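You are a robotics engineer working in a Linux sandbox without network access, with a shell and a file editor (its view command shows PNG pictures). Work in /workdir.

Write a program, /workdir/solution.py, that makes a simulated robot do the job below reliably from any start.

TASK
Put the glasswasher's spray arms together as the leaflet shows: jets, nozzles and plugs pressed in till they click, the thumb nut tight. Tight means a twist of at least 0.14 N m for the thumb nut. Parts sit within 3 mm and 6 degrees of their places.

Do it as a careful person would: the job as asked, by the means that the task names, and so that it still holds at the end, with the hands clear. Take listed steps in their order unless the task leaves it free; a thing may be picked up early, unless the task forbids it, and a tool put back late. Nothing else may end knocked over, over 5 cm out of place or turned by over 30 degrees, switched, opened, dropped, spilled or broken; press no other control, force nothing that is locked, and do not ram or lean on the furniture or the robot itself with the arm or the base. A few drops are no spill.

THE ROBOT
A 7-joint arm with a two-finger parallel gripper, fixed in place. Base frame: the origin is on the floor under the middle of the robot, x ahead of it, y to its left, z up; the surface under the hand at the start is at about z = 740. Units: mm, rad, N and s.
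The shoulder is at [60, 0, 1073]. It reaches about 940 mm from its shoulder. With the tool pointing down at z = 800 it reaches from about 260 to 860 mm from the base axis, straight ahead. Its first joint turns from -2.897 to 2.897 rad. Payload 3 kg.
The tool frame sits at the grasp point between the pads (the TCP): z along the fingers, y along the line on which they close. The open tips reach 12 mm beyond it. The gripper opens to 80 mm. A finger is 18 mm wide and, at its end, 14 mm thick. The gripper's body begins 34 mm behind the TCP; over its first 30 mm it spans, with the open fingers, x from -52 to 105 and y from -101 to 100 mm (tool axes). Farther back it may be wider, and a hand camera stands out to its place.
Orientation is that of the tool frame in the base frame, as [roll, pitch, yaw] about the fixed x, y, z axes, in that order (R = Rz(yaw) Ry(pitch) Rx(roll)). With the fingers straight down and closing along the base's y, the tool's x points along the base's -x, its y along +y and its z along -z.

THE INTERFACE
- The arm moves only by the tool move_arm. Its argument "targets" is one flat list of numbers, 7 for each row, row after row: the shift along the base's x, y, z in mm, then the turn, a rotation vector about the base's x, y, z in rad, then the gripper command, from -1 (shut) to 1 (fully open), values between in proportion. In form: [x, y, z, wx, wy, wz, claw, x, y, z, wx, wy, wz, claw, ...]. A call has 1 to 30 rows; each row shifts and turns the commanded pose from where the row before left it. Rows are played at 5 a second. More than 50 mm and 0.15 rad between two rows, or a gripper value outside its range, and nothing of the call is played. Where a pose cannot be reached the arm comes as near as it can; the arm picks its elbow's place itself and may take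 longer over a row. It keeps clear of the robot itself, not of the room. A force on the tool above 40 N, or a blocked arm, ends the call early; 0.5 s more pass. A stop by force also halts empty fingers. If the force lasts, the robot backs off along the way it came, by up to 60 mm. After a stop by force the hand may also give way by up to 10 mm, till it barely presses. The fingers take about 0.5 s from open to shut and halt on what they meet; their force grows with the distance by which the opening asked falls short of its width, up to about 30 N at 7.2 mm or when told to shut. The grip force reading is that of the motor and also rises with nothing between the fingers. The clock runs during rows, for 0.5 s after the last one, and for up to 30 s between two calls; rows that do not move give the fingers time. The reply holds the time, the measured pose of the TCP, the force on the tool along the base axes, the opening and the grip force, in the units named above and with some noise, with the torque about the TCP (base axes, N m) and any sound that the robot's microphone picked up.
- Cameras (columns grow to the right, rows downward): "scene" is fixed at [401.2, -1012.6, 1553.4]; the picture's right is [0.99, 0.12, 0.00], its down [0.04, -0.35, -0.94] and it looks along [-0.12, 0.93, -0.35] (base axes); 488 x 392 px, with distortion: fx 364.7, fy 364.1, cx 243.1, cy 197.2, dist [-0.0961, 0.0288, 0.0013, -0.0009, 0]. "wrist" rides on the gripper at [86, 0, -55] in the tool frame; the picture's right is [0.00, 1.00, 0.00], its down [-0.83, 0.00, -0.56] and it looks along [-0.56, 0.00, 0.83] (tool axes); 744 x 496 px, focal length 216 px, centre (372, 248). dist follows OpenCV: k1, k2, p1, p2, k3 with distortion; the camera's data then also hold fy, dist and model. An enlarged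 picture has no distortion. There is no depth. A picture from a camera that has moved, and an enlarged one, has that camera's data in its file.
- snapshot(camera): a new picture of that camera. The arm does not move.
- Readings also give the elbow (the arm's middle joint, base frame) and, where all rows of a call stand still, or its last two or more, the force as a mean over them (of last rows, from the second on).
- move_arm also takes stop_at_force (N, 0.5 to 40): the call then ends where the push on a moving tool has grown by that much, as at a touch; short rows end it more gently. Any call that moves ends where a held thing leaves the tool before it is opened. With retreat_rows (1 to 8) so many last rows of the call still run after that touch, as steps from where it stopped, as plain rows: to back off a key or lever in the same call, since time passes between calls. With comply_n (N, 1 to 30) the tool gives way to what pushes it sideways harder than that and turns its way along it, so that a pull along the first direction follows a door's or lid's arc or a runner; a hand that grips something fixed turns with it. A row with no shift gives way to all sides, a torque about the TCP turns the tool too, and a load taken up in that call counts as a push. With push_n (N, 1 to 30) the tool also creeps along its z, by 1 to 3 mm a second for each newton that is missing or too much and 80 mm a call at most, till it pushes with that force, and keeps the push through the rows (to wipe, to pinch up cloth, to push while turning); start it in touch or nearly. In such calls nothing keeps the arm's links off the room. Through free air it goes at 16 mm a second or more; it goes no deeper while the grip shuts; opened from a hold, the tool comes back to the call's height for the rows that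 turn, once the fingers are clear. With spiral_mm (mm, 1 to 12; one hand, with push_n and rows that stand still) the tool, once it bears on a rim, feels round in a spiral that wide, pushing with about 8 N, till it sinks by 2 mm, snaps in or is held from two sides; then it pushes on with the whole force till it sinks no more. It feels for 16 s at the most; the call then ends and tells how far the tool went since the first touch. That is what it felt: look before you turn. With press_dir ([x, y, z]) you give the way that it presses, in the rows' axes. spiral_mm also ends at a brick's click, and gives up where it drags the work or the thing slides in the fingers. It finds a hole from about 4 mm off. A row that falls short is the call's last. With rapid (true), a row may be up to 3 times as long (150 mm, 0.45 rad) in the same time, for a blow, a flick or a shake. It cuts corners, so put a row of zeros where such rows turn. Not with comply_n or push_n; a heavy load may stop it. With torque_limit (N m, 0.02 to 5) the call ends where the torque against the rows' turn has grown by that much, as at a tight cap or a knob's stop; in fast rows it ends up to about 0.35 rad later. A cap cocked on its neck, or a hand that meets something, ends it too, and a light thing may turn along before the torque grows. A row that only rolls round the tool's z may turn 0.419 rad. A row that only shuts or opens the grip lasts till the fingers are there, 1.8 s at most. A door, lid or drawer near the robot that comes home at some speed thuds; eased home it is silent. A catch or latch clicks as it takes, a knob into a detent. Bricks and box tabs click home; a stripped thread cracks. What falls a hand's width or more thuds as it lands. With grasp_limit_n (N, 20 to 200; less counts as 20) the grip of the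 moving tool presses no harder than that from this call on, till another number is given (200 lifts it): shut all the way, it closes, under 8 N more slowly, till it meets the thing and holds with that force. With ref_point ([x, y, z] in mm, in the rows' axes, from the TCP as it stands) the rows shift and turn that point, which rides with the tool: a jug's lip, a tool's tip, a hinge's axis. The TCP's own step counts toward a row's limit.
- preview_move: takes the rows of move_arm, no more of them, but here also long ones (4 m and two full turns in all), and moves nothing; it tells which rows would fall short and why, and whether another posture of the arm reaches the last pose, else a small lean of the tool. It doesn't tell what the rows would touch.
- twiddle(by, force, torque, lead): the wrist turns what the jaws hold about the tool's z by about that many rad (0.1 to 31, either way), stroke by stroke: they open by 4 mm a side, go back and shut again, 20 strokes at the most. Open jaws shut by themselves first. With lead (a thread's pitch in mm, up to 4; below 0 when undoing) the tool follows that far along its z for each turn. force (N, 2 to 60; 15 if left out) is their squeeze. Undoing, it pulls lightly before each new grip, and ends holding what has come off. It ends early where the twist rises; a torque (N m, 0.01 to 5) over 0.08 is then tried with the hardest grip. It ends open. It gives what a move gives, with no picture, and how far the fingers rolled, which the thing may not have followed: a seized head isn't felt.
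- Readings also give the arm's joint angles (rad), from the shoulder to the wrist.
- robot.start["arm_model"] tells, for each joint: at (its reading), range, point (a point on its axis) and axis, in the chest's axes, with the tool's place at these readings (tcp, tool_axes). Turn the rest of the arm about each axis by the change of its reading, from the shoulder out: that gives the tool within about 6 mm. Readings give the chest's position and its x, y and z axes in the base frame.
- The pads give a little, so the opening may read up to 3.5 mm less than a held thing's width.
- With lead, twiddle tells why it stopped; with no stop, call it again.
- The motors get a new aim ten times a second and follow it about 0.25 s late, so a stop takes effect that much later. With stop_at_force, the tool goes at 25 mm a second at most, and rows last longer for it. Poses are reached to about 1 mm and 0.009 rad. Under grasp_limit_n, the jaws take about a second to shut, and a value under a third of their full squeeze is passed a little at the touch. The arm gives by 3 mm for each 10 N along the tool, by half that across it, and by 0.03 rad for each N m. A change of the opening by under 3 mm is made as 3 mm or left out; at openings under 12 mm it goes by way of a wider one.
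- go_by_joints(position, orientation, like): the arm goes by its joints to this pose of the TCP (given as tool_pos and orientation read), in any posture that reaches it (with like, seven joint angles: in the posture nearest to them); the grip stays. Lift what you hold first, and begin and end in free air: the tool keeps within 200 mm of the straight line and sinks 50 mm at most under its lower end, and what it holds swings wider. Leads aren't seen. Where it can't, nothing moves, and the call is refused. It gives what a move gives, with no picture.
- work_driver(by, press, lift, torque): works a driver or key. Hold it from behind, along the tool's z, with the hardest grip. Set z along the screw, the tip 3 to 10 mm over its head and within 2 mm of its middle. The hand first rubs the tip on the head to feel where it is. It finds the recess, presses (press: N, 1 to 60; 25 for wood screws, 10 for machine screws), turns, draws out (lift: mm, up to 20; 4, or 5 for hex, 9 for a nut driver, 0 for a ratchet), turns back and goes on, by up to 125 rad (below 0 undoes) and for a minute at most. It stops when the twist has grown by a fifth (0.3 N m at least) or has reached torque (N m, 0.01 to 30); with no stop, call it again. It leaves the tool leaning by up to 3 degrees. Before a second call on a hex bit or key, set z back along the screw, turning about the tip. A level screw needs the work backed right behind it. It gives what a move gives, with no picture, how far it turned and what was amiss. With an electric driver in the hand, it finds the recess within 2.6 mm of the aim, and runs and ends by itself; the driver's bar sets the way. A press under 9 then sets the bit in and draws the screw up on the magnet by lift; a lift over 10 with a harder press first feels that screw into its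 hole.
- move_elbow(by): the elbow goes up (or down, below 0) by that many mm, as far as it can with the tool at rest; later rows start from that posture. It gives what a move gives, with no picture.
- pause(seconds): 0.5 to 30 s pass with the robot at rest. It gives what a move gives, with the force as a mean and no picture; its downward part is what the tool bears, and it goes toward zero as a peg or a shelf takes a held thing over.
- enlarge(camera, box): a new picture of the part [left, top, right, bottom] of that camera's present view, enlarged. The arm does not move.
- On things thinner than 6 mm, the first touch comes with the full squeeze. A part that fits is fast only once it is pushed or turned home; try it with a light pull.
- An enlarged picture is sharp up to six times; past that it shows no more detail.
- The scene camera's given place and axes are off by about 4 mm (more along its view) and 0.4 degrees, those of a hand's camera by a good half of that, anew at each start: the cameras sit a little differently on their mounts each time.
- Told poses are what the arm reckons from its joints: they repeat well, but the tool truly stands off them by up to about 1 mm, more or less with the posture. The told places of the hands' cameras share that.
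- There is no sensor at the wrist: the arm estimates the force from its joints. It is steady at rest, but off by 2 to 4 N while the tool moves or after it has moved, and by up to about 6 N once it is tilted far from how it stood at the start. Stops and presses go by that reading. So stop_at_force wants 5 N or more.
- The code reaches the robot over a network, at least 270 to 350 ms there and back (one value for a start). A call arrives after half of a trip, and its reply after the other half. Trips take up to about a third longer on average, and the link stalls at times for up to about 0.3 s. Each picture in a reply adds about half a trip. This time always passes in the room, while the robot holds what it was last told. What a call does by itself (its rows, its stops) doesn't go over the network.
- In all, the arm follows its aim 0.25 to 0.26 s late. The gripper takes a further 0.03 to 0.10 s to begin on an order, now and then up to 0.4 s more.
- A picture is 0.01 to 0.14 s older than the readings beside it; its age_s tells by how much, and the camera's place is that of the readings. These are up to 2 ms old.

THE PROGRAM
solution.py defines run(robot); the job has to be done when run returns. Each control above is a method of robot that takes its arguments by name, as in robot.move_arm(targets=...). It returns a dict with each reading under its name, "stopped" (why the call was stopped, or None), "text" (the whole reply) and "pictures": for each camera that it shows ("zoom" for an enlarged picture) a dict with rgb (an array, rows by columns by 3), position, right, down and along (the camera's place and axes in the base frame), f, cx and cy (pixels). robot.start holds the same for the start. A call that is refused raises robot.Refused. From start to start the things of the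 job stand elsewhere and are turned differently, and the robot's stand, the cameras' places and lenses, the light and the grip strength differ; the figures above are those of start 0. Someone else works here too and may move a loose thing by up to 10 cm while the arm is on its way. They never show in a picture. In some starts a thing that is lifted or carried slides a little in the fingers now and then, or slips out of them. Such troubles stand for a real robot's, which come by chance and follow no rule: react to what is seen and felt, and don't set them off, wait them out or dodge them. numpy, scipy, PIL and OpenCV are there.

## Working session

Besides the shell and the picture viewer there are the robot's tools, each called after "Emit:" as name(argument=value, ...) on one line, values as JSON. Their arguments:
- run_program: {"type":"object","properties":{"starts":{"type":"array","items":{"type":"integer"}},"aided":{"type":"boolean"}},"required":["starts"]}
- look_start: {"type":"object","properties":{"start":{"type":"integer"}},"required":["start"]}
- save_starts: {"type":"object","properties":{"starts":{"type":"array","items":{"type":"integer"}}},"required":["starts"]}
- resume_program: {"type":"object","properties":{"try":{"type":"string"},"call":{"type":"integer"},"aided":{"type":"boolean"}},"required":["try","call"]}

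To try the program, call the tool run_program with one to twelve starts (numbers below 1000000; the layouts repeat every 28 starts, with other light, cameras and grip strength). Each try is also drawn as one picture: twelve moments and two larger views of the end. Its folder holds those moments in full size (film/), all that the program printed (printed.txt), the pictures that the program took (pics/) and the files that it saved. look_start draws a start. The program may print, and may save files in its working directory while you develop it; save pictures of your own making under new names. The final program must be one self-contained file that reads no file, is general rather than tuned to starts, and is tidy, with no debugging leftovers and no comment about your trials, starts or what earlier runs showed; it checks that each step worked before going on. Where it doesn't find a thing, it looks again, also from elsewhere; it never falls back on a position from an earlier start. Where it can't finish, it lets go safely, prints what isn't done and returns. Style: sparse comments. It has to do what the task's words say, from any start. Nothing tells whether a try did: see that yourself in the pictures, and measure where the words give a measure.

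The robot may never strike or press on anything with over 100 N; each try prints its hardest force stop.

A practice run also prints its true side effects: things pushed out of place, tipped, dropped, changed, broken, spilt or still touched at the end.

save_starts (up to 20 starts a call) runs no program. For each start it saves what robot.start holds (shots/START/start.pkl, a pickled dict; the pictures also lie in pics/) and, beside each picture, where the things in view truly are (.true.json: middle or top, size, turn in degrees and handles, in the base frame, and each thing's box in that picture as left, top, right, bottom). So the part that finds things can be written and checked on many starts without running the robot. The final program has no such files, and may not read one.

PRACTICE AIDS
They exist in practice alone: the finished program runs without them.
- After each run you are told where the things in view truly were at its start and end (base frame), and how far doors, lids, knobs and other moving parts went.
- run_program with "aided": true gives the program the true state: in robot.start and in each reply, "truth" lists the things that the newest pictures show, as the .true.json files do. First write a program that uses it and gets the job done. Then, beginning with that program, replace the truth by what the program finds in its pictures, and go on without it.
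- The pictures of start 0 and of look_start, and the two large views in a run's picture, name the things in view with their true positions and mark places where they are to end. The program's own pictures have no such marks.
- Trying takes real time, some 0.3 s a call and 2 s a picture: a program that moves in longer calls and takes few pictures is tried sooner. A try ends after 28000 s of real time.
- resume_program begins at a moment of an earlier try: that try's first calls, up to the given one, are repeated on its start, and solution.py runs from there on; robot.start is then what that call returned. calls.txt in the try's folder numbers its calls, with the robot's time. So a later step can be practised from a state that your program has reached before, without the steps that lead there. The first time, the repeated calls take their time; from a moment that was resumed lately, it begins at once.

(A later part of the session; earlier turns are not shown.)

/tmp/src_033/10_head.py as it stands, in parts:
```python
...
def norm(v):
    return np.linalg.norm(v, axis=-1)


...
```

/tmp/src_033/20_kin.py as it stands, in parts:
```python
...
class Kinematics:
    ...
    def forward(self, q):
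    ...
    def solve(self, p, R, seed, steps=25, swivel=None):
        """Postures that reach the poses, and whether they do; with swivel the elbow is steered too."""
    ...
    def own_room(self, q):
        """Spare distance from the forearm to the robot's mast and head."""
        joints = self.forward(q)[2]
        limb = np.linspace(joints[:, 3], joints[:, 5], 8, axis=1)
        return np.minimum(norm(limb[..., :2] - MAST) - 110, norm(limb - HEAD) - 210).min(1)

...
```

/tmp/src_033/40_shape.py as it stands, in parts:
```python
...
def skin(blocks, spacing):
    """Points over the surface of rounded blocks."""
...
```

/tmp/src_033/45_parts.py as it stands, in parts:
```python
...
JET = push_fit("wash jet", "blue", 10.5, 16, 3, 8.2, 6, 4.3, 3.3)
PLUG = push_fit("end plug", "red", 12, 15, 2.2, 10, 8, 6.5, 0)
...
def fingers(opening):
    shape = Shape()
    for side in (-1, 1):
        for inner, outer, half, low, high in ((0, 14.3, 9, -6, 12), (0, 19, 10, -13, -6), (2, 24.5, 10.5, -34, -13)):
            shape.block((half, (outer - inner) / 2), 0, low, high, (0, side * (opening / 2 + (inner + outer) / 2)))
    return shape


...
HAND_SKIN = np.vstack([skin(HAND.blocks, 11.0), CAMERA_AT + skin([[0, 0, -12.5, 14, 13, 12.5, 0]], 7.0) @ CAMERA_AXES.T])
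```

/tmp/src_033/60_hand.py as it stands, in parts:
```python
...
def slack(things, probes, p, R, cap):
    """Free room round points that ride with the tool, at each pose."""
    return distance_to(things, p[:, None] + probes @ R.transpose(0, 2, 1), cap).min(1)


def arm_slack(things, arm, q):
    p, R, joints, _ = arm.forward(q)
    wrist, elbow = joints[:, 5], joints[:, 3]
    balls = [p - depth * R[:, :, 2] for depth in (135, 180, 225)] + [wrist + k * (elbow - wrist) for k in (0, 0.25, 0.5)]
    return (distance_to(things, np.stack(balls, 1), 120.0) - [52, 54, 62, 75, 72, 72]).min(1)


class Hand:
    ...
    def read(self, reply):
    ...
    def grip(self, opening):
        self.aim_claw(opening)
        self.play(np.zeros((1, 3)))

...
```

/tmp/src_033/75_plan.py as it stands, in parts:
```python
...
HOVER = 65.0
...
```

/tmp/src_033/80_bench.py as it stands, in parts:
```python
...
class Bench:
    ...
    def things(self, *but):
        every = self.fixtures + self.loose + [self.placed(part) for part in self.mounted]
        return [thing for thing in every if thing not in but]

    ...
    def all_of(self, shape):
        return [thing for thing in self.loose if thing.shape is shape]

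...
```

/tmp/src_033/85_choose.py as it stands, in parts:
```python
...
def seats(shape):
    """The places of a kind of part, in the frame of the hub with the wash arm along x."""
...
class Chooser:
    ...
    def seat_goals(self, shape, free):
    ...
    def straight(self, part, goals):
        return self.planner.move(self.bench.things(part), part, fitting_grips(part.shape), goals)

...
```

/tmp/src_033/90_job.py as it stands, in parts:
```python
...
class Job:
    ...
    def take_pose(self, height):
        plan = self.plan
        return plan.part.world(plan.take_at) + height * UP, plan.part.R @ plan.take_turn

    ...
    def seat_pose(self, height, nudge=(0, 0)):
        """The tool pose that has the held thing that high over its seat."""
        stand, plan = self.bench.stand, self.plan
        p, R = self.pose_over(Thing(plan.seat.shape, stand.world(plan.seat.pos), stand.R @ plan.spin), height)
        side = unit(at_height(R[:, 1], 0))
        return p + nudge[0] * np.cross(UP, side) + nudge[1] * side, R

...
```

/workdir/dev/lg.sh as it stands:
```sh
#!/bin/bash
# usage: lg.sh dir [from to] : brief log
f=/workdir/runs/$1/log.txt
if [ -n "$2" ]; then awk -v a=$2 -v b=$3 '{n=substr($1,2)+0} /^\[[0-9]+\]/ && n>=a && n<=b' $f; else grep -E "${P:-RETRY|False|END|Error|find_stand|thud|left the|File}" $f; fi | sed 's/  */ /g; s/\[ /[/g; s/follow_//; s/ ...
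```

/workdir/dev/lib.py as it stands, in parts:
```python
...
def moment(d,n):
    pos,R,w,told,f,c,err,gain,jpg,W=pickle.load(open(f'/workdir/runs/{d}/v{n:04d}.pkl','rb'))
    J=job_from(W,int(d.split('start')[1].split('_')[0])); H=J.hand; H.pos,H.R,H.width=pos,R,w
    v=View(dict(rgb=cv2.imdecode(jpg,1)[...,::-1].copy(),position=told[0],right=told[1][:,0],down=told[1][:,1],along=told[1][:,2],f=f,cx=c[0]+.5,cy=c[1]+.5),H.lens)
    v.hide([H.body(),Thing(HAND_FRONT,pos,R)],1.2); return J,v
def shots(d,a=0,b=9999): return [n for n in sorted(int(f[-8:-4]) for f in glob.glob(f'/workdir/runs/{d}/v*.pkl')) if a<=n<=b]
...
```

Emit:
run_program(starts=[105,88,89,90,92,93,94,95,96,97,98,99])

```text
start 105: the program ran to its end; ended at 1514 s after 714 calls; force stops 0; side effects: none; picture: runs/033_start105/film.png
truly, at the start (base frame, mm): spray arm hub middle [22.0, 545.0, 806.0], turned 174.0 degrees; wash arm middle [-245.0, 524.0, 772.0], turned 80.0 degrees; rinse arm middle [-299.0, 533.0, 753.0], turned -100.0 degrees; bearing bush middle [366.0, 675.0, 750.0], turned -171.0 degrees; arm spacer middle [380.0, 563.0, 754.0], turned -85.0 degrees; thrust washer middle [254.0, 651.0, 749.0], turned -1.0 degrees; wash jet middle [153.0, 631.0, 752.0], turned 71.0 degrees; wash jet middle [286.0, 414.0, 761.0], turned -1.0 degrees; wash jet middle [143.0, 695.0, 752.0], turned 22.0 degrees; wash jet middle [286.0, 459.0, 761.0], turned -1.0 degrees; wash jet middle [305.0, 679.0, 756.0], turned -54.0 degrees; wash jet middle [128.0, 431.0, 750.0], turned 63.0 degrees; end plug middle [424.0, 393.0, 756.0], turned 59.0 degrees; end plug middle [258.0, 755.0, 752.0], turned 165.0 degrees; rinse nozzle middle [336.0, 413.0, 762.0], turned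 -1.0 degrees; rinse nozzle middle [330.0, 383.0, 752.0], turned 69.0 degrees
truly, at the end (base frame, mm): spray arm hub middle [22.0, 546.0, 806.0], turned 173.0 degrees; wash arm middle [22.0, 546.0, 816.0], turned 89.0 degrees; rinse arm middle [22.0, 546.0, 837.0], turned -1.0 degrees; bearing bush middle [22.0, 546.0, 782.0], turned -14.0 degrees; arm spacer middle [22.0, 546.0, 818.0], turned 15.0 degrees; thrust washer middle [22.0, 546.0, 851.0], turned 16.0 degrees; wash jet middle [21.0, 506.0, 812.0], turned -150.0 degrees; wash jet middle [24.0, 652.0, 812.0], turned 52.0 degrees; wash jet middle [24.0, 619.0, 812.0], turned 141.0 degrees; wash jet middle [20.0, 440.0, 812.0], turned 40.0 degrees; wash jet middle [23.0, 586.0, 812.0], turned -5.0 degrees; wash jet middle [21.0, 473.0, 812.0], turned 23.0 degrees; end plug middle [25.0, 685.0, 811.0], turned 161.0 degrees; end plug middle [19.0, 407.0, 811.0], turned 77.0 degrees; rinse nozzle middle [-103.0, 548.0, 850.0], turned 56.0 degrees; rinse nozzle middle [87.0, 545.0, 850.0], turned 15.0 degrees
The spray arms are assembled.

start 88: the program ran to its end; ended at 1674 s after 768 calls; force stops 0; side effects: none; picture: runs/033_start88/film.png
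truly, at the start (base frame, mm): spray arm hub middle [386.0, 486.0, 806.0], turned 180.0 degrees; wash arm middle [83.0, 672.0, 772.0], turned -133.0 degrees; rinse arm middle [48.0, 719.0, 753.0], turned 46.0 degrees; bearing bush middle [535.0, 238.0, 750.0], turned 120.0 degrees; arm spacer middle [561.0, 10.0, 750.0], turned 31.0 degrees; thrust washer middle [585.0, 330.0, 749.0], turned -45.0 degrees; wash jet middle [386.0, 262.0, 751.0], turned 46.0 degrees; wash jet middle [442.0, 138.0, 761.0], turned -45.0 degrees; wash jet middle [680.0, 382.0, 752.0], turned 77.0 degrees; wash jet middle [433.0, 100.0, 760.0], turned 179.0 degrees; wash jet middle [485.0, 288.0, 755.0], turned 7.0 degrees; wash jet middle [674.0, 188.0, 754.0], turned 37.0 degrees; end plug middle [586.0, 361.0, 759.0], turned -173.0 degrees; end plug middle [709.0, 222.0, 756.0], turned -28.0 degrees; rinse nozzle middle [475.0, 171.0, 762.0], turned 167.0 degrees; rinse nozzle middle [513.0, 67.0, 762.0], turned -45.0 degrees
truly, at the end (base frame, mm): spray arm hub middle [386.0, 486.0, 806.0], turned 180.0 degrees; wash arm middle [385.0, 486.0, 816.0], turned 177.0 degrees; rinse arm middle [386.0, 486.0, 837.0], turned 87.0 degrees; bearing bush middle [386.0, 486.0, 782.0], turned 155.0 degrees; arm spacer middle [385.0, 486.0, 818.0], turned 100.0 degrees; thrust washer middle [385.0, 486.0, 851.0], turned -24.0 degrees; wash jet middle [425.0, 483.0, 812.0], turned 0.0 degrees; wash jet middle [458.0, 482.0, 812.0], turned -38.0 degrees; wash jet middle [491.0, 480.0, 812.0], turned 47.0 degrees; wash jet middle [313.0, 489.0, 812.0], turned 176.0 degrees; wash jet middle [280.0, 491.0, 812.0], turned -139.0 degrees; wash jet middle [346.0, 488.0, 812.0], turned 117.0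 degrees; end plug middle [247.0, 493.0, 811.0], turned -13.0 degrees; end plug middle [524.0, 478.0, 811.0], turned -19.0 degrees; rinse nozzle middle [392.0, 610.0, 850.0], turned -160.0 degrees; rinse nozzle middle [379.0, 361.0, 850.0], turned -2.0 degrees
The spray arms are assembled.

start 89: the program ran to its end; ended at 1746 s after 781 calls; force stops 0; side effects: none; picture: runs/033_start89/film.png
truly, at the start (base frame, mm): spray arm hub middle [499.0, 552.0, 806.0], turned -17.0 degrees; wash arm middle [259.0, 758.0, 772.0], turned 40.0 degrees; rinse arm middle [195.0, 835.0, 753.0], turned 40.0 degrees; bearing bush middle [675.0, 451.0, 750.0], turned 129.0 degrees; arm spacer middle [746.0, 350.0, 754.0], turned -45.0 degrees; thrust washer middle [750.0, 469.0, 749.0], turned -82.0 degrees; wash jet middle [607.0, 417.0, 756.0], turned 177.0 degrees; wash jet middle [578.0, 236.0, 756.0], turned -152.0 degrees; wash jet middle [811.0, 407.0, 756.0], turned -30.0 degrees; wash jet middle [676.0, 178.0, 756.0], turned -121.0 degrees; wash jet middle [674.0, 363.0, 756.0], turned 125.0 degrees; wash jet middle [528.0, 392.0, 752.0], turned -151.0 degrees; end plug middle [725.0, 412.0, 756.0], turned 133.0 degrees; end plug middle [781.0, 310.0, 756.0], turned -169.0 degrees; rinse nozzle middle [557.0, 262.0, 759.0], turned 34.0 degrees; rinse nozzle middle [714.0, 218.0, 752.0], turned 130.0 degrees
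truly, at the end (base frame, mm): spray arm hub middle [499.0, 552.0, 806.0], turned -17.0 degrees; wash arm middle [498.0, 552.0, 816.0], turned 50.0 degrees; rinse arm middle [498.0, 552.0, 837.0], turned 138.0 degrees; bearing bush middle [499.0, 552.0, 782.0], turned 121.0 degrees; arm spacer middle [498.0, 552.0, 818.0], turned 16.0 degrees; thrust washer middle [499.0, 552.0, 851.0], turned 86.0 degrees; wash jet middle [545.0, 608.0, 812.0], turned 154.0 degrees; wash jet middle [567.0, 633.0, 812.0], turned -148.0 degrees; wash jet middle [473.0, 522.0, 812.0], turned -16.0 degrees; wash jet middle [524.0, 583.0, 812.0], turned 49.0 degrees; wash jet middle [451.0, 496.0, 812.0], turned 127.0 degrees; wash jet middle [430.0, 471.0, 812.0], turned 138.0 degrees; end plug middle [588.0, 659.0, 811.0], turned -147.0 degrees; end plug middle [409.0, 446.0, 811.0], turned -120.0 degrees; rinse nozzle middle [592.0, 469.0, 850.0], turned -81.0 degrees; rinse nozzle middle [450.0, 595.0, 850.0], turned -125.0 degrees
The spray arms are assembled.

start 90: the program ran to its end; ended at 1495 s after 719 calls; force stops 0; side effects: none; picture: runs/033_start90/film.png
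truly, at the start (base frame, mm): spray arm hub middle [70.0, 608.0, 806.0], turned 26.0 degrees; wash arm middle [-220.0, 636.0, 772.0], turned 93.0 degrees; rinse arm middle [-320.0, 630.0, 753.0], turned 93.0 degrees; bearing bush middle [345.0, 680.0, 750.0], turned -141.0 degrees; arm spacer middle [474.0, 679.0, 754.0], turned -112.0 degrees; thrust washer middle [375.0, 784.0, 749.0], turned -15.0 degrees; wash jet middle [450.0, 791.0, 756.0], turned -63.0 degrees; wash jet middle [365.0, 510.0, 761.0], turned 0.0 degrees; wash jet middle [245.0, 596.0, 752.0], turned -142.0 degrees; wash jet middle [409.0, 476.0, 756.0], turned 48.0 degrees; wash jet middle [327.0, 467.0, 763.0], turned 19.0 degrees; wash jet middle [500.0, 762.0, 756.0], turned 50.0 degrees; end plug middle [544.0, 589.0, 755.0], turned 28.0 degrees; end plug middle [314.0, 758.0, 756.0], turned 2.0 degrees; rinse nozzle middle [415.0, 510.0, 762.0], turned 0.0 degrees; rinse nozzle middle [465.0, 510.0, 762.0], turned 0.0 degrees
truly, at the end (base frame, mm): spray arm hub middle [70.0, 608.0, 806.0], turned 25.0 degrees; wash arm middle [70.0, 608.0, 816.0], turned 38.0 degrees; rinse arm middle [70.0, 608.0, 837.0], turned 128.0 degrees; bearing bush middle [70.0, 608.0, 782.0], turned -59.0 degrees; arm spacer middle [69.0, 608.0, 818.0], turned 154.0 degrees; thrust washer middle [70.0, 608.0, 851.0], turned 166.0 degrees; wash jet middle [101.0, 633.0, 812.0], turned 117.0 degrees; wash jet middle [12.0, 563.0, 812.0], turned -10.0 degrees; wash jet middle [127.0, 653.0, 812.0], turned -68.0 degrees; wash jet middle [153.0, 673.0, 812.0], turned 37.0 degrees; wash jet middle [-14.0, 543.0, 812.0], turned 33.0 degrees; wash jet middle [38.0, 584.0, 812.0], turned -7.0 degrees; end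 plug middle [-40.0, 523.0, 811.0], turned -145.0 degrees; end plug middle [179.0, 694.0, 811.0], turned -128.0 degrees; rinse nozzle middle [147.0, 509.0, 850.0], turned 15.0 degrees; rinse nozzle middle [-7.0, 707.0, 850.0], turned 54.0 degrees
The spray arms are assembled.

start 92: the program ran to its end; ended at 1544 s after 736 calls; force stops 0; side effects: none; picture: runs/033_start92/film.png
truly, at the start (base frame, mm): spray arm hub middle [-14.0, 626.0, 806.0], turned -127.0 degrees; wash arm middle [-222.0, 620.0, 772.0], turned 89.0 degrees; rinse arm middle [-322.0, 621.0, 753.0], turned 89.0 degrees; bearing bush middle [189.0, 556.0, 746.0], turned 142.0 degrees; arm spacer middle [435.0, 779.0, 754.0], turned 104.0 degrees; thrust washer middle [445.0, 644.0, 749.0], turned 45.0 degrees; wash jet middle [392.0, 650.0, 756.0], turned 158.0 degrees; wash jet middle [315.0, 510.0, 761.0], turned 0.0 degrees; wash jet middle [485.0, 565.0, 752.0], turned -25.0 degrees; wash jet middle [315.0, 555.0, 761.0], turned 0.0 degrees; wash jet middle [242.0, 796.0, 756.0], turned 125.0 degrees; wash jet middle [438.0, 696.0, 756.0], turned 71.0 degrees; end plug middle [196.0, 620.0, 752.0], turned -136.0 degrees; end plug middle [271.0, 698.0, 756.0], turned 46.0 degrees; rinse nozzle middle [350.0, 476.0, 756.0], turned 94.0 degrees; rinse nozzle middle [432.0, 480.0, 752.0], turned 79.0 degrees
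truly, at the end (base frame, mm): spray arm hub middle [-14.0, 626.0, 806.0], turned -127.0 degrees; wash arm middle [-15.0, 627.0, 816.0], turned 39.0 degrees; rinse arm middle [-15.0, 627.0, 837.0], turned 129.0 degrees; bearing bush middle [-14.0, 626.0, 782.0], turned 84.0 degrees; arm spacer middle [-15.0, 627.0, 818.0], turned -37.0 degrees; thrust washer middle [-14.0, 627.0, 851.0], turned -47.0 degrees; wash jet middle [42.0, 672.0, 812.0], turned 174.0 degrees; wash jet middle [-97.0, 560.0, 812.0], turned 15.0 degrees; wash jet middle [-72.0, 581.0, 812.0], turned 15.0 degrees; wash jet middle [67.0, 693.0, 812.0], turned 14.0 degrees; wash jet middle [16.0, 652.0, 812.0], turned -42.0 degrees; wash jet middle [-46.0, 601.0, 812.0], turned 76.0 degrees; end plug middle [93.0, 714.0, 811.0], turned -74.0 degrees; end plug middle [-123.0, 539.0, 811.0], turned 66.0 degrees; rinse nozzle middle [-56.0, 677.0, 850.0], turned -169.0 degrees; rinse nozzle middle [26.0, 576.0, 850.0], turned -75.0 degrees
The spray arms are assembled.

start 93: the program ran to its end; ended at 1465 s after 689 calls; force stops 0; side effects: none; picture: runs/033_start93/film.png
truly, at the start (base frame, mm): spray arm hub middle [62.0, 548.0, 806.0], turned -122.0 degrees; wash arm middle [-265.0, 553.0, 772.0], turned 94.0 degrees; rinse arm middle [-364.0, 545.0, 753.0], turned 94.0 degrees; bearing bush middle [194.0, 493.0, 746.0], turned 1.0 degrees; arm spacer middle [399.0, 604.0, 754.0], turned 179.0 degrees; thrust washer middle [293.0, 619.0, 749.0], turned -43.0 degrees; wash jet middle [195.0, 637.0, 752.0], turned -64.0 degrees; wash jet middle [315.0, 410.0, 761.0], turned 0.0 degrees; wash jet middle [242.0, 568.0, 756.0], turned 166.0 degrees; wash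 jet middle [336.0, 366.0, 763.0], turned 73.0 degrees; wash jet middle [195.0, 688.0, 752.0], turned -27.0 degrees; wash jet middle [253.0, 743.0, 752.0], turned -48.0 degrees; end plug middle [482.0, 674.0, 752.0], turned -43.0 degrees; end plug middle [228.0, 404.0, 756.0], turned -118.0 degrees; rinse nozzle middle [365.0, 410.0, 762.0], turned 0.0 degrees; rinse nozzle middle [365.0, 455.0, 762.0], turned 0.0 degrees
truly, at the end (base frame, mm): spray arm hub middle [62.0, 548.0, 806.0], turned -122.0 degrees; wash arm middle [61.0, 548.0, 816.0], turned -68.0 degrees; rinse arm middle [61.0, 548.0, 837.0], turned 22.0 degrees; bearing bush middle [62.0, 548.0, 782.0], turned 72.0 degrees; arm spacer middle [61.0, 548.0, 818.0], turned -91.0 degrees; thrust washer middle [61.0, 548.0, 851.0], turned -15.0 degrees; wash jet middle [46.0, 585.0, 812.0], turned 1.0 degrees; wash jet middle [21.0, 646.0, 812.0], turned 28.0 degrees; wash jet middle [101.0, 450.0, 812.0], turned 179.0 degrees; wash jet middle [76.0, 511.0, 812.0], turned -21.0 degrees; wash jet middle [33.0, 616.0, 812.0], turned 49.0 degrees; wash jet middle [89.0, 481.0, 812.0], turned 178.0 degrees; end plug middle [8.0, 677.0, 811.0], turned 2.0 degrees; end plug middle [114.0, 420.0, 811.0], turned -45.0 degrees; rinse nozzle middle [177.0, 596.0, 850.0], turned 24.0 degrees; rinse nozzle middle [121.0, 573.0, 850.0], turned -62.0 degrees
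The spray arms are assembled.

start 94: the program ran to its end; ended at 1742 s after 725 calls; force stops 0; side effects: none; picture: runs/033_start94/film.png
truly, at the start (base frame, mm): spray arm hub middle [460.0, 528.0, 806.0], turned -179.0 degrees; wash arm middle [229.0, 670.0, 772.0], turned 44.0 degrees; rinse arm middle [160.0, 742.0, 753.0], turned 44.0 degrees; bearing bush middle [625.0, 301.0, 750.0], turned -64.0 degrees; arm spacer middle [648.0, 412.0, 754.0], turned 146.0 degrees; thrust washer middle [682.0, 360.0, 749.0], turned -59.0 degrees; wash jet middle [768.0, 427.0, 754.0], turned 138.0 degrees; wash jet middle [513.0, 209.0, 761.0], turned -45.0 degrees; wash jet middle [550.0, 362.0, 756.0], turned 87.0 degrees; wash jet middle [544.0, 240.0, 761.0], turned -45.0 degrees; wash jet middle [482.0, 300.0, 756.0], turned -161.0 degrees; wash jet middle [601.0, 63.0, 752.0], turned -27.0 degrees; end plug middle [674.0, 507.0, 752.0], turned 113.0 degrees; end plug middle [645.0, 101.0, 752.0], turned -111.0 degrees; rinse nozzle middle [548.0, 173.0, 762.0], turned -45.0 degrees; rinse nozzle middle [531.0, 144.0, 752.0], turned 63.0 degrees
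truly, at the end (base frame, mm): spray arm hub middle [459.0, 528.0, 806.0], turned -179.0 degrees; wash arm middle [459.0, 529.0, 816.0], turned 25.0 degrees; rinse arm middle [459.0, 528.0, 837.0], turned 115.0 degrees; bearing bush middle [459.0, 528.0, 782.0], turned -110.0 degrees; arm spacer middle [459.0, 529.0, 818.0], turned 26.0 degrees; thrust washer middle [459.0, 528.0, 851.0], turned -33.0 degrees; wash jet middle [556.0, 573.0, 812.0], turned 72.0 degrees; wash jet middle [363.0, 484.0, 812.0], turned -8.0 degrees; wash jet middle [525.0, 559.0, 813.0], turned 56.0 degrees; wash jet middle [393.0, 498.0, 812.0], turned 0.0 degrees; wash jet middle [423.0, 512.0, 812.0], turned 55.0 degrees; wash jet middle [496.0, 545.0, 812.0], turned 78.0 degrees; end plug middle [333.0, 471.0, 811.0], turned -139.0 degrees; end plug middle [586.0, 587.0, 811.0], turned -27.0 degrees; rinse nozzle middle [512.0, 415.0, 850.0], turned -31.0 degrees; rinse nozzle middle [432.0, 587.0, 850.0], turned 118.0 degrees
The spray arms are assembled.

start 95: the program ran to its end; ended at 1489 s after 706 calls; force stops 0; side effects: none; picture: runs/033_start95/film.png
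truly, at the start (base frame, mm): spray arm hub middle [150.0, 599.0, 806.0], turned -85.0 degrees; wash arm middle [-130.0, 606.0, 772.0], turned 98.0 degrees; rinse arm middle [-229.0, 593.0, 753.0], turned 98.0 degrees; bearing bush middle [436.0, 607.0, 750.0], turned -94.0 degrees; arm spacer middle [405.0, 720.0, 754.0], turned 71.0 degrees; thrust washer middle [296.0, 617.0, 745.0], turned -51.0 degrees; wash jet middle [296.0, 546.0, 752.0], turned 47.0 degrees; wash jet middle [424.0, 463.0, 761.0], turned -4.0 degrees; wash jet middle [482.0, 676.0, 756.0], turned -42.0 degrees; wash jet middle [427.0, 508.0, 761.0], turned -4.0 degrees; wash jet middle [527.0, 626.0, 756.0], turned 155.0 degrees; wash jet middle [383.0, 422.0, 763.0], turned 73.0 degrees; end plug middle [303.0, 490.0, 752.0], turned 178.0 degrees; end plug middle [298.0, 438.0, 752.0], turned 110.0 degrees; rinse nozzle middle [473.0, 459.0, 762.0], turned -4.0 degrees; rinse nozzle middle [494.0, 424.0, 752.0], turned 87.0 degrees
truly, at the end (base frame, mm): spray arm hub middle [150.0, 600.0, 806.0], turned -85.0 degrees; wash arm middle [150.0, 601.0, 816.0], turned 53.0 degrees; rinse arm middle [150.0, 601.0, 837.0], turned 143.0 degrees; bearing bush middle [150.0, 600.0, 782.0], turned -128.0 degrees; arm spacer middle [150.0, 601.0, 818.0], turned -152.0 degrees; thrust washer middle [150.0, 600.0, 851.0], turned 26.0 degrees; wash jet middle [215.0, 685.0, 812.0], turned 51.0 degrees; wash jet middle [126.0, 569.0, 812.0], turned 148.0 degrees; wash jet middle [175.0, 632.0, 812.0], turned 178.0 degrees; wash jet middle [106.0, 543.0, 812.0], turned 1.0 degrees; wash jet middle [195.0, 659.0, 812.0], turned -178.0 degrees; wash jet middle [86.0, 516.0, 812.0], turned 114.0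 degrees; end plug middle [235.0, 711.0, 811.0], turned -117.0 degrees; end plug middle [66.0, 490.0, 811.0], turned 164.0 degrees; rinse nozzle middle [250.0, 525.0, 850.0], turned 10.0 degrees; rinse nozzle middle [202.0, 561.0, 850.0], turned 103.0 degrees
The spray arms are assembled.

start 96: the program ran to its end; ended at 1554 s after 744 calls; force stops 0; side effects: none; picture: runs/033_start96/film.png
truly, at the start (base frame, mm): spray arm hub middle [480.0, 516.0, 806.0], turned 85.0 degrees; bearing bush middle [675.0, 279.0, 750.0], turned -45.0 degrees; arm spacer middle [726.0, 214.0, 754.0], turned 38.0 degrees; thrust washer middle [721.0, 381.0, 749.0], turned 143.0 degrees; wash jet middle [569.0, 247.0, 759.0], turned 144.0 degrees; wash jet middle [583.0, 138.0, 761.0], turned -45.0 degrees; wash jet middle [869.0, 267.0, 763.0], turned -137.0 degrees; wash jet middle [646.0, 30.0, 759.0], turned 11.0 degrees; wash jet middle [823.0, 219.0, 756.0], turned 137.0 degrees; wash jet middle [814.0, 130.0, 752.0], turned 13.0 degrees; end plug middle [711.0, 320.0, 756.0], turned 89.0 degrees; end plug middle [713.0, 72.0, 760.0], turned -148.0 degrees; rinse nozzle middle [612.0, 63.0, 752.0], turned -162.0 degrees; rinse nozzle middle [538.0, 85.0, 748.0], turned -139.0 degrees; rinse nozzle middle [651.0, 134.0, 762.0], turned -45.0 degrees; rinse nozzle middle [686.0, 99.0, 762.0], turned -45.0 degrees
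truly, at the end (base frame, mm): spray arm hub middle [480.0, 517.0, 806.0], turned 85.0 degrees; wash arm middle [479.0, 517.0, 816.0], turned 7.0 degrees; rinse arm middle [479.0, 517.0, 837.0], turned 98.0 degrees; bearing bush middle [480.0, 517.0, 782.0], turned 161.0 degrees; arm spacer middle [479.0, 518.0, 818.0], turned 57.0 degrees; thrust washer middle [480.0, 517.0, 851.0], turned 157.0 degrees; wash jet middle [552.0, 526.0, 812.0], turned -121.0 degrees; wash jet middle [585.0, 530.0, 812.0], turned -75.0 degrees; wash jet middle [519.0, 522.0, 812.0], turned 72.0 degrees; wash jet middle [407.0, 509.0, 812.0], turned 46.0 degrees; wash jet middle [440.0, 512.0, 812.0], turned 159.0 degrees; wash jet middle [374.0, 505.0, 812.0], turned 74.0 degrees; end plug middle [617.0, 534.0, 811.0], turned 108.0 degrees; end plug middle [341.0, 501.0, 811.0], turned 139.0 degrees; rinse nozzle middle [488.0, 453.0, 850.0], turned 57.0 degrees; rinse nozzle middle [471.0, 582.0, 850.0], turned 9.0 degrees
The spray arms are assembled.

start 97: the program ran to its end; ended at 1649 s after 774 calls; force stops 0; side effects: none; picture: runs/033_start97/film.png
truly, at the start (base frame, mm): spray arm hub middle [6.0, 684.0, 806.0], turned -6.0 degrees; wash arm middle [-260.0, 603.0, 772.0], turned 90.0 degrees; rinse arm middle [-360.0, 603.0, 753.0], turned 90.0 degrees; bearing bush middle [430.0, 637.0, 750.0], turned -30.0 degrees; arm spacer middle [380.0, 625.0, 754.0], turned 0.0 degrees; thrust washer middle [302.0, 644.0, 749.0], turned -96.0 degrees; wash jet middle [227.0, 540.0, 760.0], turned 21.0 degrees; wash jet middle [330.0, 427.0, 760.0], turned -69.0 degrees; wash jet middle [269.0, 427.0, 760.0], turned -48.0 degrees; wash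 jet middle [315.0, 505.0, 761.0], turned 0.0 degrees; wash jet middle [454.0, 541.0, 756.0], turned 95.0 degrees; wash jet middle [346.0, 744.0, 756.0], turned 156.0 degrees; end plug middle [267.0, 709.0, 756.0], turned 145.0 degrees; end plug middle [295.0, 734.0, 756.0], turned -155.0 degrees; rinse nozzle middle [365.0, 460.0, 762.0], turned 0.0 degrees; rinse nozzle middle [450.0, 447.0, 752.0], turned 179.0 degrees
truly, at the end (base frame, mm): spray arm hub middle [6.0, 684.0, 806.0], turned -6.0 degrees; wash arm middle [6.0, 683.0, 816.0], turned 15.0 degrees; rinse arm middle [6.0, 683.0, 837.0], turned 105.0 degrees; arm spacer middle [6.0, 683.0, 818.0], turned 173.0 degrees; thrust washer middle [6.0, 683.0, 851.0], turned -69.0 degrees; wash jet middle [44.0, 694.0, 812.0], turned -130.0 degrees; wash jet middle [-33.0, 673.0, 812.0], turned 176.0 degrees; wash jet middle [-65.0, 665.0, 812.0], turned -85.0 degrees; wash jet middle [-97.0, 656.0, 812.0], turned -9.0 degrees; wash jet middle [108.0, 711.0, 812.0], turned 141.0 degrees; wash jet middle [76.0, 702.0, 812.0], turned -36.0 degrees; end plug middle [140.0, 719.0, 811.0], turned 71.0 degrees; end plug middle [-129.0, 648.0, 811.0], turned -73.0 degrees; rinse nozzle middle [-27.0, 804.0, 850.0], turned 172.0 degrees; rinse nozzle middle [22.0, 621.0, 850.0], turned -95.0 degrees; rinse nozzle middle [38.0, 563.0, 850.0], turned 30.0 degrees
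The spray arms are assembled.

start 98: the program ran to its end; ended at 1716 s after 827 calls; force stops 0; side effects: none; picture: runs/033_start98/film.png
truly, at the start (base frame, mm): spray arm hub middle [443.0, 625.0, 806.0], turned 23.0 degrees; wash arm middle [239.0, 737.0, 772.0], turned 48.0 degrees; rinse arm middle [164.0, 804.0, 753.0], turned 48.0 degrees; bearing bush middle [659.0, 331.0, 750.0], turned 7.0 degrees; arm spacer middle [738.0, 293.0, 754.0], turned -18.0 degrees; thrust washer middle [680.0, 484.0, 749.0], turned -115.0 degrees; wash jet middle [585.0, 421.0, 763.0], turned -169.0 degrees; wash jet middle [580.0, 276.0, 761.0], turned -45.0 degrees; wash jet middle [747.0, 427.0, 756.0], turned 81.0 degrees; wash jet middle [472.0, 308.0, 763.0], turned 21.0 degrees; end plug middle [833.0, 339.0, 756.0], turned -95.0 degrees; end plug middle [550.0, 369.0, 756.0], turned 10.0 degrees; rinse nozzle middle [615.0, 240.0, 762.0], turned -45.0 degrees; rinse nozzle middle [651.0, 205.0, 762.0], turned -45.0 degrees; thumb nut middle [791.0, 375.0, 754.0], turned -20.0 degrees; arm tray middle [198.0, 774.0, 745.0], turned -42.0 degrees
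truly, at the end (base frame, mm): spray arm hub middle [443.0, 625.0, 806.0], turned 23.0 degrees; wash arm middle [443.0, 624.0, 816.0], turned -22.0 degrees; rinse arm middle [443.0, 625.0, 837.0], turned -112.0 degrees; bearing bush middle [443.0, 625.0, 782.0], turned 47.0 degrees; arm spacer middle [443.0, 625.0, 818.0], turned -11.0 degrees; thrust washer middle [443.0, 625.0, 851.0], turned -11.0 degrees; wash jet middle [542.0, 584.0, 812.0], turned 134.0 degrees; wash jet middle [480.0, 609.0, 812.0], turned 63.0 degrees; wash jet middle [511.0, 597.0, 812.0], turned 167.0 degrees; wash jet middle [376.0, 652.0, 812.0], turned -86.0 degrees; wash jet middle [406.0, 639.0, 812.0], turned 25.0 degrees; wash jet middle [345.0, 664.0, 812.0], turned 106.0 degrees; end plug middle [315.0, 677.0, 811.0], turned 110.0 degrees; end plug middle [572.0, 572.0, 811.0], turned 70.0 degrees; rinse nozzle middle [419.0, 564.0, 850.0], turned 151.0 degrees; rinse nozzle middle [468.0, 685.0, 850.0], turned -142.0 degrees
The spray arms are assembled.

start 99: the program ran to its end; ended at 1686 s after 761 calls; force stops 0; side effects: none; picture: runs/033_start99/film.png
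truly, at the start (base frame, mm): spray arm hub middle [66.0, 583.0, 806.0], turned -50.0 degrees; wash arm middle [-162.0, 608.0, 772.0], turned 92.0 degrees; rinse arm middle [-262.0, 604.0, 753.0], turned 92.0 degrees; bearing bush middle [335.0, 626.0, 750.0], turned -1.0 degrees; arm spacer middle [470.0, 642.0, 754.0], turned -177.0 degrees; thrust washer middle [490.0, 714.0, 749.0], turned 14.0 degrees; wash jet middle [215.0, 484.0, 750.0], turned -37.0 degrees; wash jet middle [367.0, 460.0, 761.0], turned -1.0 degrees; wash jet middle [290.0, 607.0, 756.0], turned 7.0 degrees; wash jet middle [368.0, 505.0, 761.0], turned -1.0 degrees; wash jet middle [403.0, 646.0, 756.0], turned -152.0 degrees; wash jet middle [320.0, 733.0, 754.0], turned -1.0 degrees; end plug middle [283.0, 544.0, 757.0], turned -107.0 degrees; end plug middle [326.0, 702.0, 756.0], turned 47.0 degrees; rinse nozzle middle [469.0, 429.0, 752.0], turned 115.0 degrees; rinse nozzle middle [368.0, 431.0, 752.0], turned 76.0 degrees
truly, at the end (base frame, mm): spray arm hub middle [66.0, 583.0, 806.0], turned -50.0 degrees; wash arm middle [67.0, 583.0, 816.0], turned 41.0 degrees; rinse arm middle [67.0, 583.0, 837.0], turned 131.0 degrees; bearing bush middle [66.0, 583.0, 782.0], turned -82.0 degrees; arm spacer middle [66.0, 583.0, 818.0], turned -64.0 degrees; thrust washer middle [66.0, 583.0, 851.0], turned -101.0 degrees; wash jet middle [12.0, 535.0, 812.0], turned -76.0 degrees; wash jet middle [-13.0, 513.0, 812.0], turned 15.0 degrees; wash jet middle [37.0, 556.0, 812.0], turned 146.0 degrees; wash jet middle [146.0, 653.0, 812.0], turned 16.0 degrees; wash jet middle [97.0, 609.0, 812.0], turned -136.0 degrees; wash jet middle [122.0, 631.0, 812.0], turned -120.0 degrees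; end plug middle [-38.0, 491.0, 811.0], turned -15.0 degrees; end plug middle [171.0, 674.0, 811.0], turned 53.0 degrees; rinse nozzle middle [24.0, 632.0, 850.0], turned -70.0 degrees; rinse nozzle middle [149.0, 489.0, 850.0], turned -151.0 degrees
The spray arms are assembled.
```

```bash
cd /workdir; for d in runs/033_*; do s=${d#runs/}; echo "== $s snaps $(grep -c 'heard: snap' $d/log.txt) $(grep screw_down $d/log.txt | grep -o 'torque asked[^|]*' | head -1 | cut -c1-60)"; P="REFUSED|RETRY|press_home: False|lower_in: False|thud|Error|find_stand|turn_arms|drag" W=150 dev/lg.sh $s; done; grep screw_down runs/033_start99/log.txt | cut -c1-600
```

```text
== 033_start105 snaps 12 
[534] RETRY in load: the part slipped out | [-45.1 548.2 907.7] w0.0 None
== 033_start88 snaps 12 
[121] RETRY in bring: no free way | [483.6 295.8 828.8] w19.6 None
[121] RETRY in bring: no free way | [483.6 295.8 828.8] w19.6 None
[393] RETRY in take: the part is not where it was | [607.2 373.5 952. ] w29.9 None
[535] read: [172.2 659.2 950.7] F[5.3 0.7 0.6] w0.0 the held thing left the tool; the commanded pose is now the measured o [heard: thud] 
[535] RETRY in bring: stopped on the way | [172.2 659.2 950.7] w0.0 the held thing left the tool; the commanded pose is now the measured one
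== 033_start89 snaps 12 
[28] RETRY in take: the grip missed | [671.6 451.8 761. ] w0.0 None
[42] RETRY in take: the part is not where it was | [683.2 454.3 922.9] w46.0 None
[703] trace: REFUSED it found no way there; nothing moved | from [0.63, 0.86, -0.03, 1.25, -0.19, 0.6, -2.83] to [0.83, 0.91, 0.0, 0.98, 0.22, 1.62, 0
== 033_start90 snaps 12 
[310] RETRY in bring: no free way | [185.5 489. 822.3] w22.2 None
[310] RETRY in bring: no free way | [185.5 489. 822.3] w22.2 None
== 033_start92 snaps 12 
[51] RETRY in take: the grip missed | [-254.7 624.6 765.8] w0.0 None
[67] RETRY in take: the part is not where it was | [-216.9 671.3 1003.8] w28.1 None
== 033_start93 snaps 12 
[305] RETRY in take: the part is not where it was | [478.2 669.3 953.8] w30.0 None
== 033_start94 snaps 12 
[303] trace: REFUSED it found no way there; nothing moved | from [1.29, 0.23, -0.02, 2.08, 0.71, 0.85, -1.84] to [0.59, 1.02, 0.02, 0.91, 0.97, 1.61, 
== 033_start95 snaps 12 
[77] RETRY in take: the grip missed | [479.9 676.8 766.3] w0.0 None
[91] RETRY in take: the part is not where it was | [477. 672.3 953.8] w27.0 None
[235] lower_in: False (0, 0) height 5.3 F[0.7 0.4 -0.1] 
== 033_start96 snaps 12 
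[152] trace: REFUSED it found no way there; nothing moved | from [0.31, 0.95, 0.02, 1.1, -0.1, 0.68, -2.96] to [0.8, 0.89, 0.0, 1.03, 0.13, 1.62, 0.3]
[224] RETRY in take: the part is not where it was | [822.5 129. 922.9] w27.0 None
== 033_start97 snaps 12 
== 033_start98 snaps 12 
[51] RETRY in take: the fingers met something | [215.6 759. 771.1] w28.1 None
[65] RETRY in take: the part is not where it was | [254.3 738.3 1009.4] w28.1 None
[202] read: [565.1 368.9 933.5] F[-6.4 11.1 -3.4] w0.0 the held thing left the tool; the commanded pose is now the measured o [heard: thud] 
[202] RETRY in bring: stopped on the way | [565.1 368.9 933.5] w0.0 the held thing left the tool; the commanded pose is now the measured one
[421] read: [164.9 803.5 939.5] F[-2.2 0.1 0.9] w0.0 stopped in row 7: the held thing left the tool; the commanded pose is [heard: thud] 
[423] RETRY in load: the part slipped out | [381.2 653.8 928.3] w0.0 None
[464] RETRY in take: the fingers met something | [660. 157.4 763.4] w34.6 None
[473] RETRY in take: the fingers met something | [660.2 158.1 763.9] w34.8 None
== 033_start99 snaps 12 
[406] RETRY in take: the part is not where it was | [531.1 519.4 952.7] w23.4 None
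[420] RETRY in take: the part is not where it was | [532.3 519.5 952.4] w23.4 None
[466] RETRY in load: the part slipped out | [102.9 528.7 905.3] w0.0 None
[756] screw_down: clock: 1679.3 | tool_pos: [65.6, 583.6, 873.4] | orientation: [-3.122, 0.0, -1.785] | force: [-1.9, -1.0, 1.1] | mean force: [-1.85, -0.85, 1.07] | moment: [0.23, -0.09, 0.15] | width: 54.1 | gripper_force: 0.0 | joint angles: [1.255, 0.408, 0.311, 2.091, -0.225, 0.675, 0.365] | elbow: [97.0, 196.0, 1332.0] | chest position: [-0.0, -0.1, 1072.9] | chest axes: [[1.0, 0.0, 0.0], [0.0, 1.0, 0.0], [0.0, 0.0, 1.0]] | fingers rolled: 0.035 | strokes: 2 | stopped: the twist at the wrist rose to the tor 
```

```bash
cd /workdir; W=190 dev/lg.sh 033_start88 108 150 | grep -v "loose:"; echo; W=190 dev/lg.sh 033_start90 298 335| grep -v "loose:"; echo; W=190 dev/lg.sh 033_start98 423 500; echo;  W=190 dev/lg.sh 033_start99 385 425
```

```text
[109] press_home: True jet [-40. 0.] 
[109] next_plan: clock 223.8 jet [484.5 285.5 754.3] t89 s0.97 cost 3.09 w21 tilts -5/84 held [-9. 0. 12.] lift 3.0 seat [-106. 0.] at [279. 488. 807.] 
[121] take: w19.6 
[121] RETRY in bring: no free way | [483.6 295.8 828.8] w19.6 None
[121] RETRY in bring: no free way | [483.6 295.8 828.8] w19.6 None
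[125] load: d[-0.5 0.24 -0.71] r0.2 s0.96 
[138] scan: [484.87 285.02 754.19] 70 new: [jet [476.3 284. 754. ] t89 s0.93] gone: [] 
[138] next_plan: clock 284.6 jet [388.5 260.3 750.4] t90 s0.97 cost 1.39 w21 tilts -30/60 held [-9. 0. 13.] lift 3.0 seat [40. 0.] at [425. 486. 807.] (5s)

[298] scan: [196.93 496.58 751.3 ] 70 new: [plug [196.3 496. 751.4] t90 s0.93] gone: [] 
[298] next_plan: clock 567.4 plug [196.3 496. 751.4] t90 s0.93 cost 1.31 w24 tilts -30/60 held [-9. 0. 13.] lift 3.0 seat [-139. 0.] at [-36. 519. 808.] 
[310] take: w22.2 
[310] RETRY in bring: no free way | [185.5 489. 822.3] w22.2 None
[310] RETRY in bring: no free way | [185.5 489. 822.3] w22.2 None
[313] load: d[-3.56 1.16 1.12] r-4.5 s0.98 
[327] scan: [197.34 496.65 751.14] 70 new: [plug [191.4 493. 751.2] t90 s0.93] gone: [] 
[327] next_plan: clock 625.7 plug [191.4 493. 751.2] t90 s0.93 cost 1.42 w24 tilts -22/68 held [-12. 0. 12.] lift 1.0 seat [-139. 0.] at [-36. 519. 808.] 

[423] RETRY in load: the part slipped out | [381.2 653.8 928.3] w0.0 None
[431] scan: [164.9 803.5 939.5] 170 new: [rinse arm [186.9 783.1 743.2] t0 s0.99] gone: [] (3s)
[431] next_plan: clock 790.1 rinse arm [186.9 783.1 743.2] t0 s0.99 cost 0.74 w40 tilts -11/-11 held [3. 0. 17.] lift 5.0 seat [0. 0.] at [444. 624. 827.] 
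[434] loose: True d[0.44 0.43 -0.29] a0.0 s1.00 
[436] loose: True d[0.06 0.03 -0.15] a0.0 s0.99 
[440] take: w39.5 
[444] load: d[0.39 0.59 -0.35] r-0.4 s0.97 
[444] stand: True d[-0.52 0.53 0.38] r[-0.04 0.05 -0.06] s0.85 
[447] load: d[0.06 1.01 -0.74] r-0.4 s0.96 
[447] stand: True d[0.35 -0.4 0.45] r[-0.11 -0.01 -0.04] s0.90 
[450] lower_in: True (0, 0) height 4.7 F[-0.3 1.1 -0.6] 
[454] stand: True d[-0.32 0.79 -0.14] r[-0.02 -0.03 0.21] s0.87 
[454] seated: True rinse arm [444.1 625. 827.4] t0 s0.94 d[0.13 -0.06 -0.11] 
[454] next_plan: clock 834.7 nozzle [660.3 162.6 753. ] t91 s0.82 cost 1.21 w28 tilts 0/0 held [1. 5. 8.] lift 0.8 seat None at [428. 385. 748.] (12s)
[460] loose: True d[1.96 -1.73 0.04] a1.1 s0.88 
[462] loose: True d[0.08 0.04 -0.11] a1.3 s0.89 
[464] RETRY in take: the fingers met something | [660. 157.4 763.4] w34.6 None
[466] next_plan: clock 873.4 nozzle [662.3 160.9 753. ] t91 s0.89 cost 1.27 w28 tilts 0/0 held [2. -5. 8.] lift 0.8 seat None at [428. 385. 748.] (13s)
[469] loose: True d[1.47 -1.13 -0.28] a2.2 s0.94 
[471] loose: True d[0.01 0.01 -0.07] a0.2 s0.94 
[472] read: [660.4 158. 764.1] F[-2.2 1.4 0.4] w34.6 TOUCH
[473] RETRY in take: the fingers met something | [660.2 158.1 763.9] w34.8 None
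[475] next_plan: clock 905.4 nozzle [663.8 159.8 752.6] t90 s0.94 cost 1.44 w28 tilts 17/17 held [-2. -5. 10.] lift 0.8 seat None at [428. 385. 748.] (16s)
[478] loose: True d[-0.25 0.49 0. ] a0.2 s0.95 
[480] loose: True d[-0.07 0.14 -0.06] a0.3 s0.93 
[484] take: w26.5 

[387] lower_in: True (0, 0) height 5.3 F[-0.5 -1.6 0.4] 
[391] stand: True d[-0. 0.15 0.14] r[-0.1 0.05 0.11] s0.92 
[391] seated: True rinse arm [64.5 584.6 826.8] t0 s0.96 d[-0.23 0.22 -0.68] 
[391] next_plan: clock 734.5 nozzle [511.4 505.5 754.7] t96 s0.94 cost 2.21 w17 tilts -12/84 held [-7. 0. 10.] lift 4.5 seat [-0. -65.] at [107. 535. 844.] 
[397] loose: False d[0. 0. 0.] a0.0 s0.94 
[406] scan: [511.42 505.51 754.66] 130 new: [nozzle [466.2 504.6 757.2] t0 s0.95, nozzle [511.7 505.5 754.4] t99 s0.95, nozzle [472.3 431.9 752.1] t90 s0.94] gone: [nozzle [466.2 504.6 757.1
[406] RETRY in take: the part is not where it was | [531.1 519.4 952.7] w23.4 None
[406] next_plan: clock 766.9 nozzle [511.7 505.5 754.4] t99 s0.95 cost 0.49 w17 tilts 16/7 held [4. 0. 10.] lift 0.8 seat None at [-173. 518. 752.] (16s)
[409] loose: True d[0.69 -0.16 0.19] a2.3 s0.77 
[411] loose: False d[0. 0. 0.] a0.0 s0.77 
[420] scan: [512.42 505.3 754.6 ] 130 new: [nozzle [466.1 504.6 757.2] t0 s0.95, nozzle [511.6 505.4 754.6] t98 s0.95, nozzle [472.2 432. 752.2] t90 s0.94] gone: [nozzle [466.2 504.6 757.2] 
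[420] RETRY in take: the part is not where it was | [532.3 519.5 952.4] w23.4 None
[420] next_plan: clock 815.7 nozzle [511.6 505.4 754.6] t98 s0.95 cost 0.80 w17 tilts 1/-8 held [7. 0. 10.] lift 0.8 seat None at [-173. 518. 752.] (19s)
[423] loose: True d[0.86 -0.22 -0.19] a1.2 s0.81 
[425] loose: True d[0.03 -0.07 -0.18] a0.4 s0.80 
```

```bash
cd /workdir; cat > /tmp/t7.py <<'E'
exec(open('/workdir/dev/lib.py').read())
for d,n,shape,at in (('033_start90',298,PLUG,[196,496,751]),('033_start88',113,JET,[484,285,754])):
    n=[k for k in shots(d) if k>n][0]; J,v=moment(d,n); H,B=J.hand,J.bench; A=H.arm
    free=[s for s in seats(shape) if all(norm(s.pos-m.pos)>1 for m in B.mounted)]
    part=min(B.all_of(shape),key=lambda p:norm(p.pos-at))
    p=J.plan=J.chooser.straight(part,J.chooser.seat_goals(shape,free)); p.spin=B.stand.R.T@p.target.R
    print(d,n,p.cost,p.seat.pos,p.take_q,p.put_q)
    B.loose.remove(part); H.load=p.held; H.pos,H.R=J.take_pose(HOVER); H.q=A.solve(H.pos[None],H.R[None],p.take_q)[0][0]; H.width=p.grip.width; H.claw=-1
    P,R=J.seat_pose(49); things=B.things()
    goal,reached=A.solve(P[None],R[None],p.put_q); print('goal',reached,A.own_room(goal),goal)
    ends,frames,seeds=np.array([H.pos,P]),np.array([H.R,R]),np.array([H.q,goal[0]])
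    for height in (0,*np.arange(ends[:,2].min()+20,1260,50)):
        tops=np.column_stack([ends[:,:2],np.maximum(ends[:,2],height)]); q,reached=A.solve(tops,frames,seeds,10); Q=np.linspace(*q,40); pp,RR=A.forward(Q)[:2]
        print(round(height),reached,A.own_room(q),'path',A.own_room(Q).min().round(),'arm',arm_slack(things,A,Q).min().round(),'hand',slack(things,HAND_SKIN,pp,RR,99).min().round(),'fing',slack(things,skin(fingers(H.width).blocks,9.),pp,RR,99).min().round())
E
OMP_NUM_THREADS=1 python3 /tmp/t7.py
```

```text
033_start90 304 1.306716250103786 [-139.    0.   68.] [ 2.22  0.78 -0.78  2.47 -0.26 -0.19  1.4 ] [ 1.76  0.75  0.32  1.8  -0.97  1.57 -0.41]
goal [ True] [57.41] [[ 1.74  0.64  0.34  1.84 -0.94  1.61 -0.47]]
0 [ True  True] [18.12 57.41] path 18.0 arm -1.0 hand -19.0 fing -14.0
843 [ True  True] [21.04 57.41] path 21.0 arm 7.0 hand -10.0 fing -4.0
893 [ True  True] [ 6.44 54.35] path 6.0 arm 43.0 hand -5.0 fing 20.0
943 [False  True] [10.31 48.54] path 8.0 arm 45.0 hand 37.0 fing 69.0
993 [False  True] [-77.81  38.82] path -97.0 arm -17.0 hand -1.0 fing 37.0
1043 [False  True] [-87.71  27.96] path -93.0 arm -22.0 hand 9.0 fing 52.0
1093 [False  True] [-94.35  21.35] path -98.0 arm -17.0 hand 26.0 fing 72.0
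1143 [False  True] [-105.03   10.32] path -105.0 arm -4.0 hand 40.0 fing 76.0
1193 [False  True] [-102.82    0.75] path -103.0 arm 19.0 hand 46.0 fing 99.0
1243 [False  True] [-104.31  -12.86] path -106.0 arm 45.0 hand 70.0 fing 99.0
033_start88 115 3.0916433570721304 [-106.    0.   68.] [ 1.09  0.58 -0.41  2.26  0.38  0.41  1.8 ] [ 1.45  1.16 -0.01  1.19 -0.74  2.09 -0.51]
goal [ True] [188.81] [[ 1.46  1.04 -0.01  1.27 -0.75  2.12 -0.54]]
0 [ True  True] [146.42 188.81] path 146.0 arm -18.0 hand -10.0 fing -5.0
850 [ True  True] [135.56 188.81] path 136.0 arm -3.0 hand -11.0 fing 2.0
900 [ True  True] [115.09 184.56] path 115.0 arm 39.0 hand -5.0 fing 24.0
950 [ True  True] [105.25 177.44] path 103.0 arm 45.0 hand 19.0 fing 56.0
1000 [False  True] [105.67 170.19] path 93.0 arm 45.0 hand 74.0 fing 99.0
1050 [False  True] [112.11 160.4 ] path 88.0 arm 45.0 hand 99.0 fing 99.0
1100 [False  True] [116.28 144.31] path 84.0 arm 45.0 hand 99.0 fing 99.0
1150 [False  True] [119.21 132.19] path 81.0 arm 45.0 hand 99.0 fing 99.0
1200 [False  True] [119.92 124.11] path 78.0 arm 45.0 hand 99.0 fing 99.0
1250 [False  True] [117.41 120.45] path 78.0 arm 45.0 hand 99.0 fing 99.0
```

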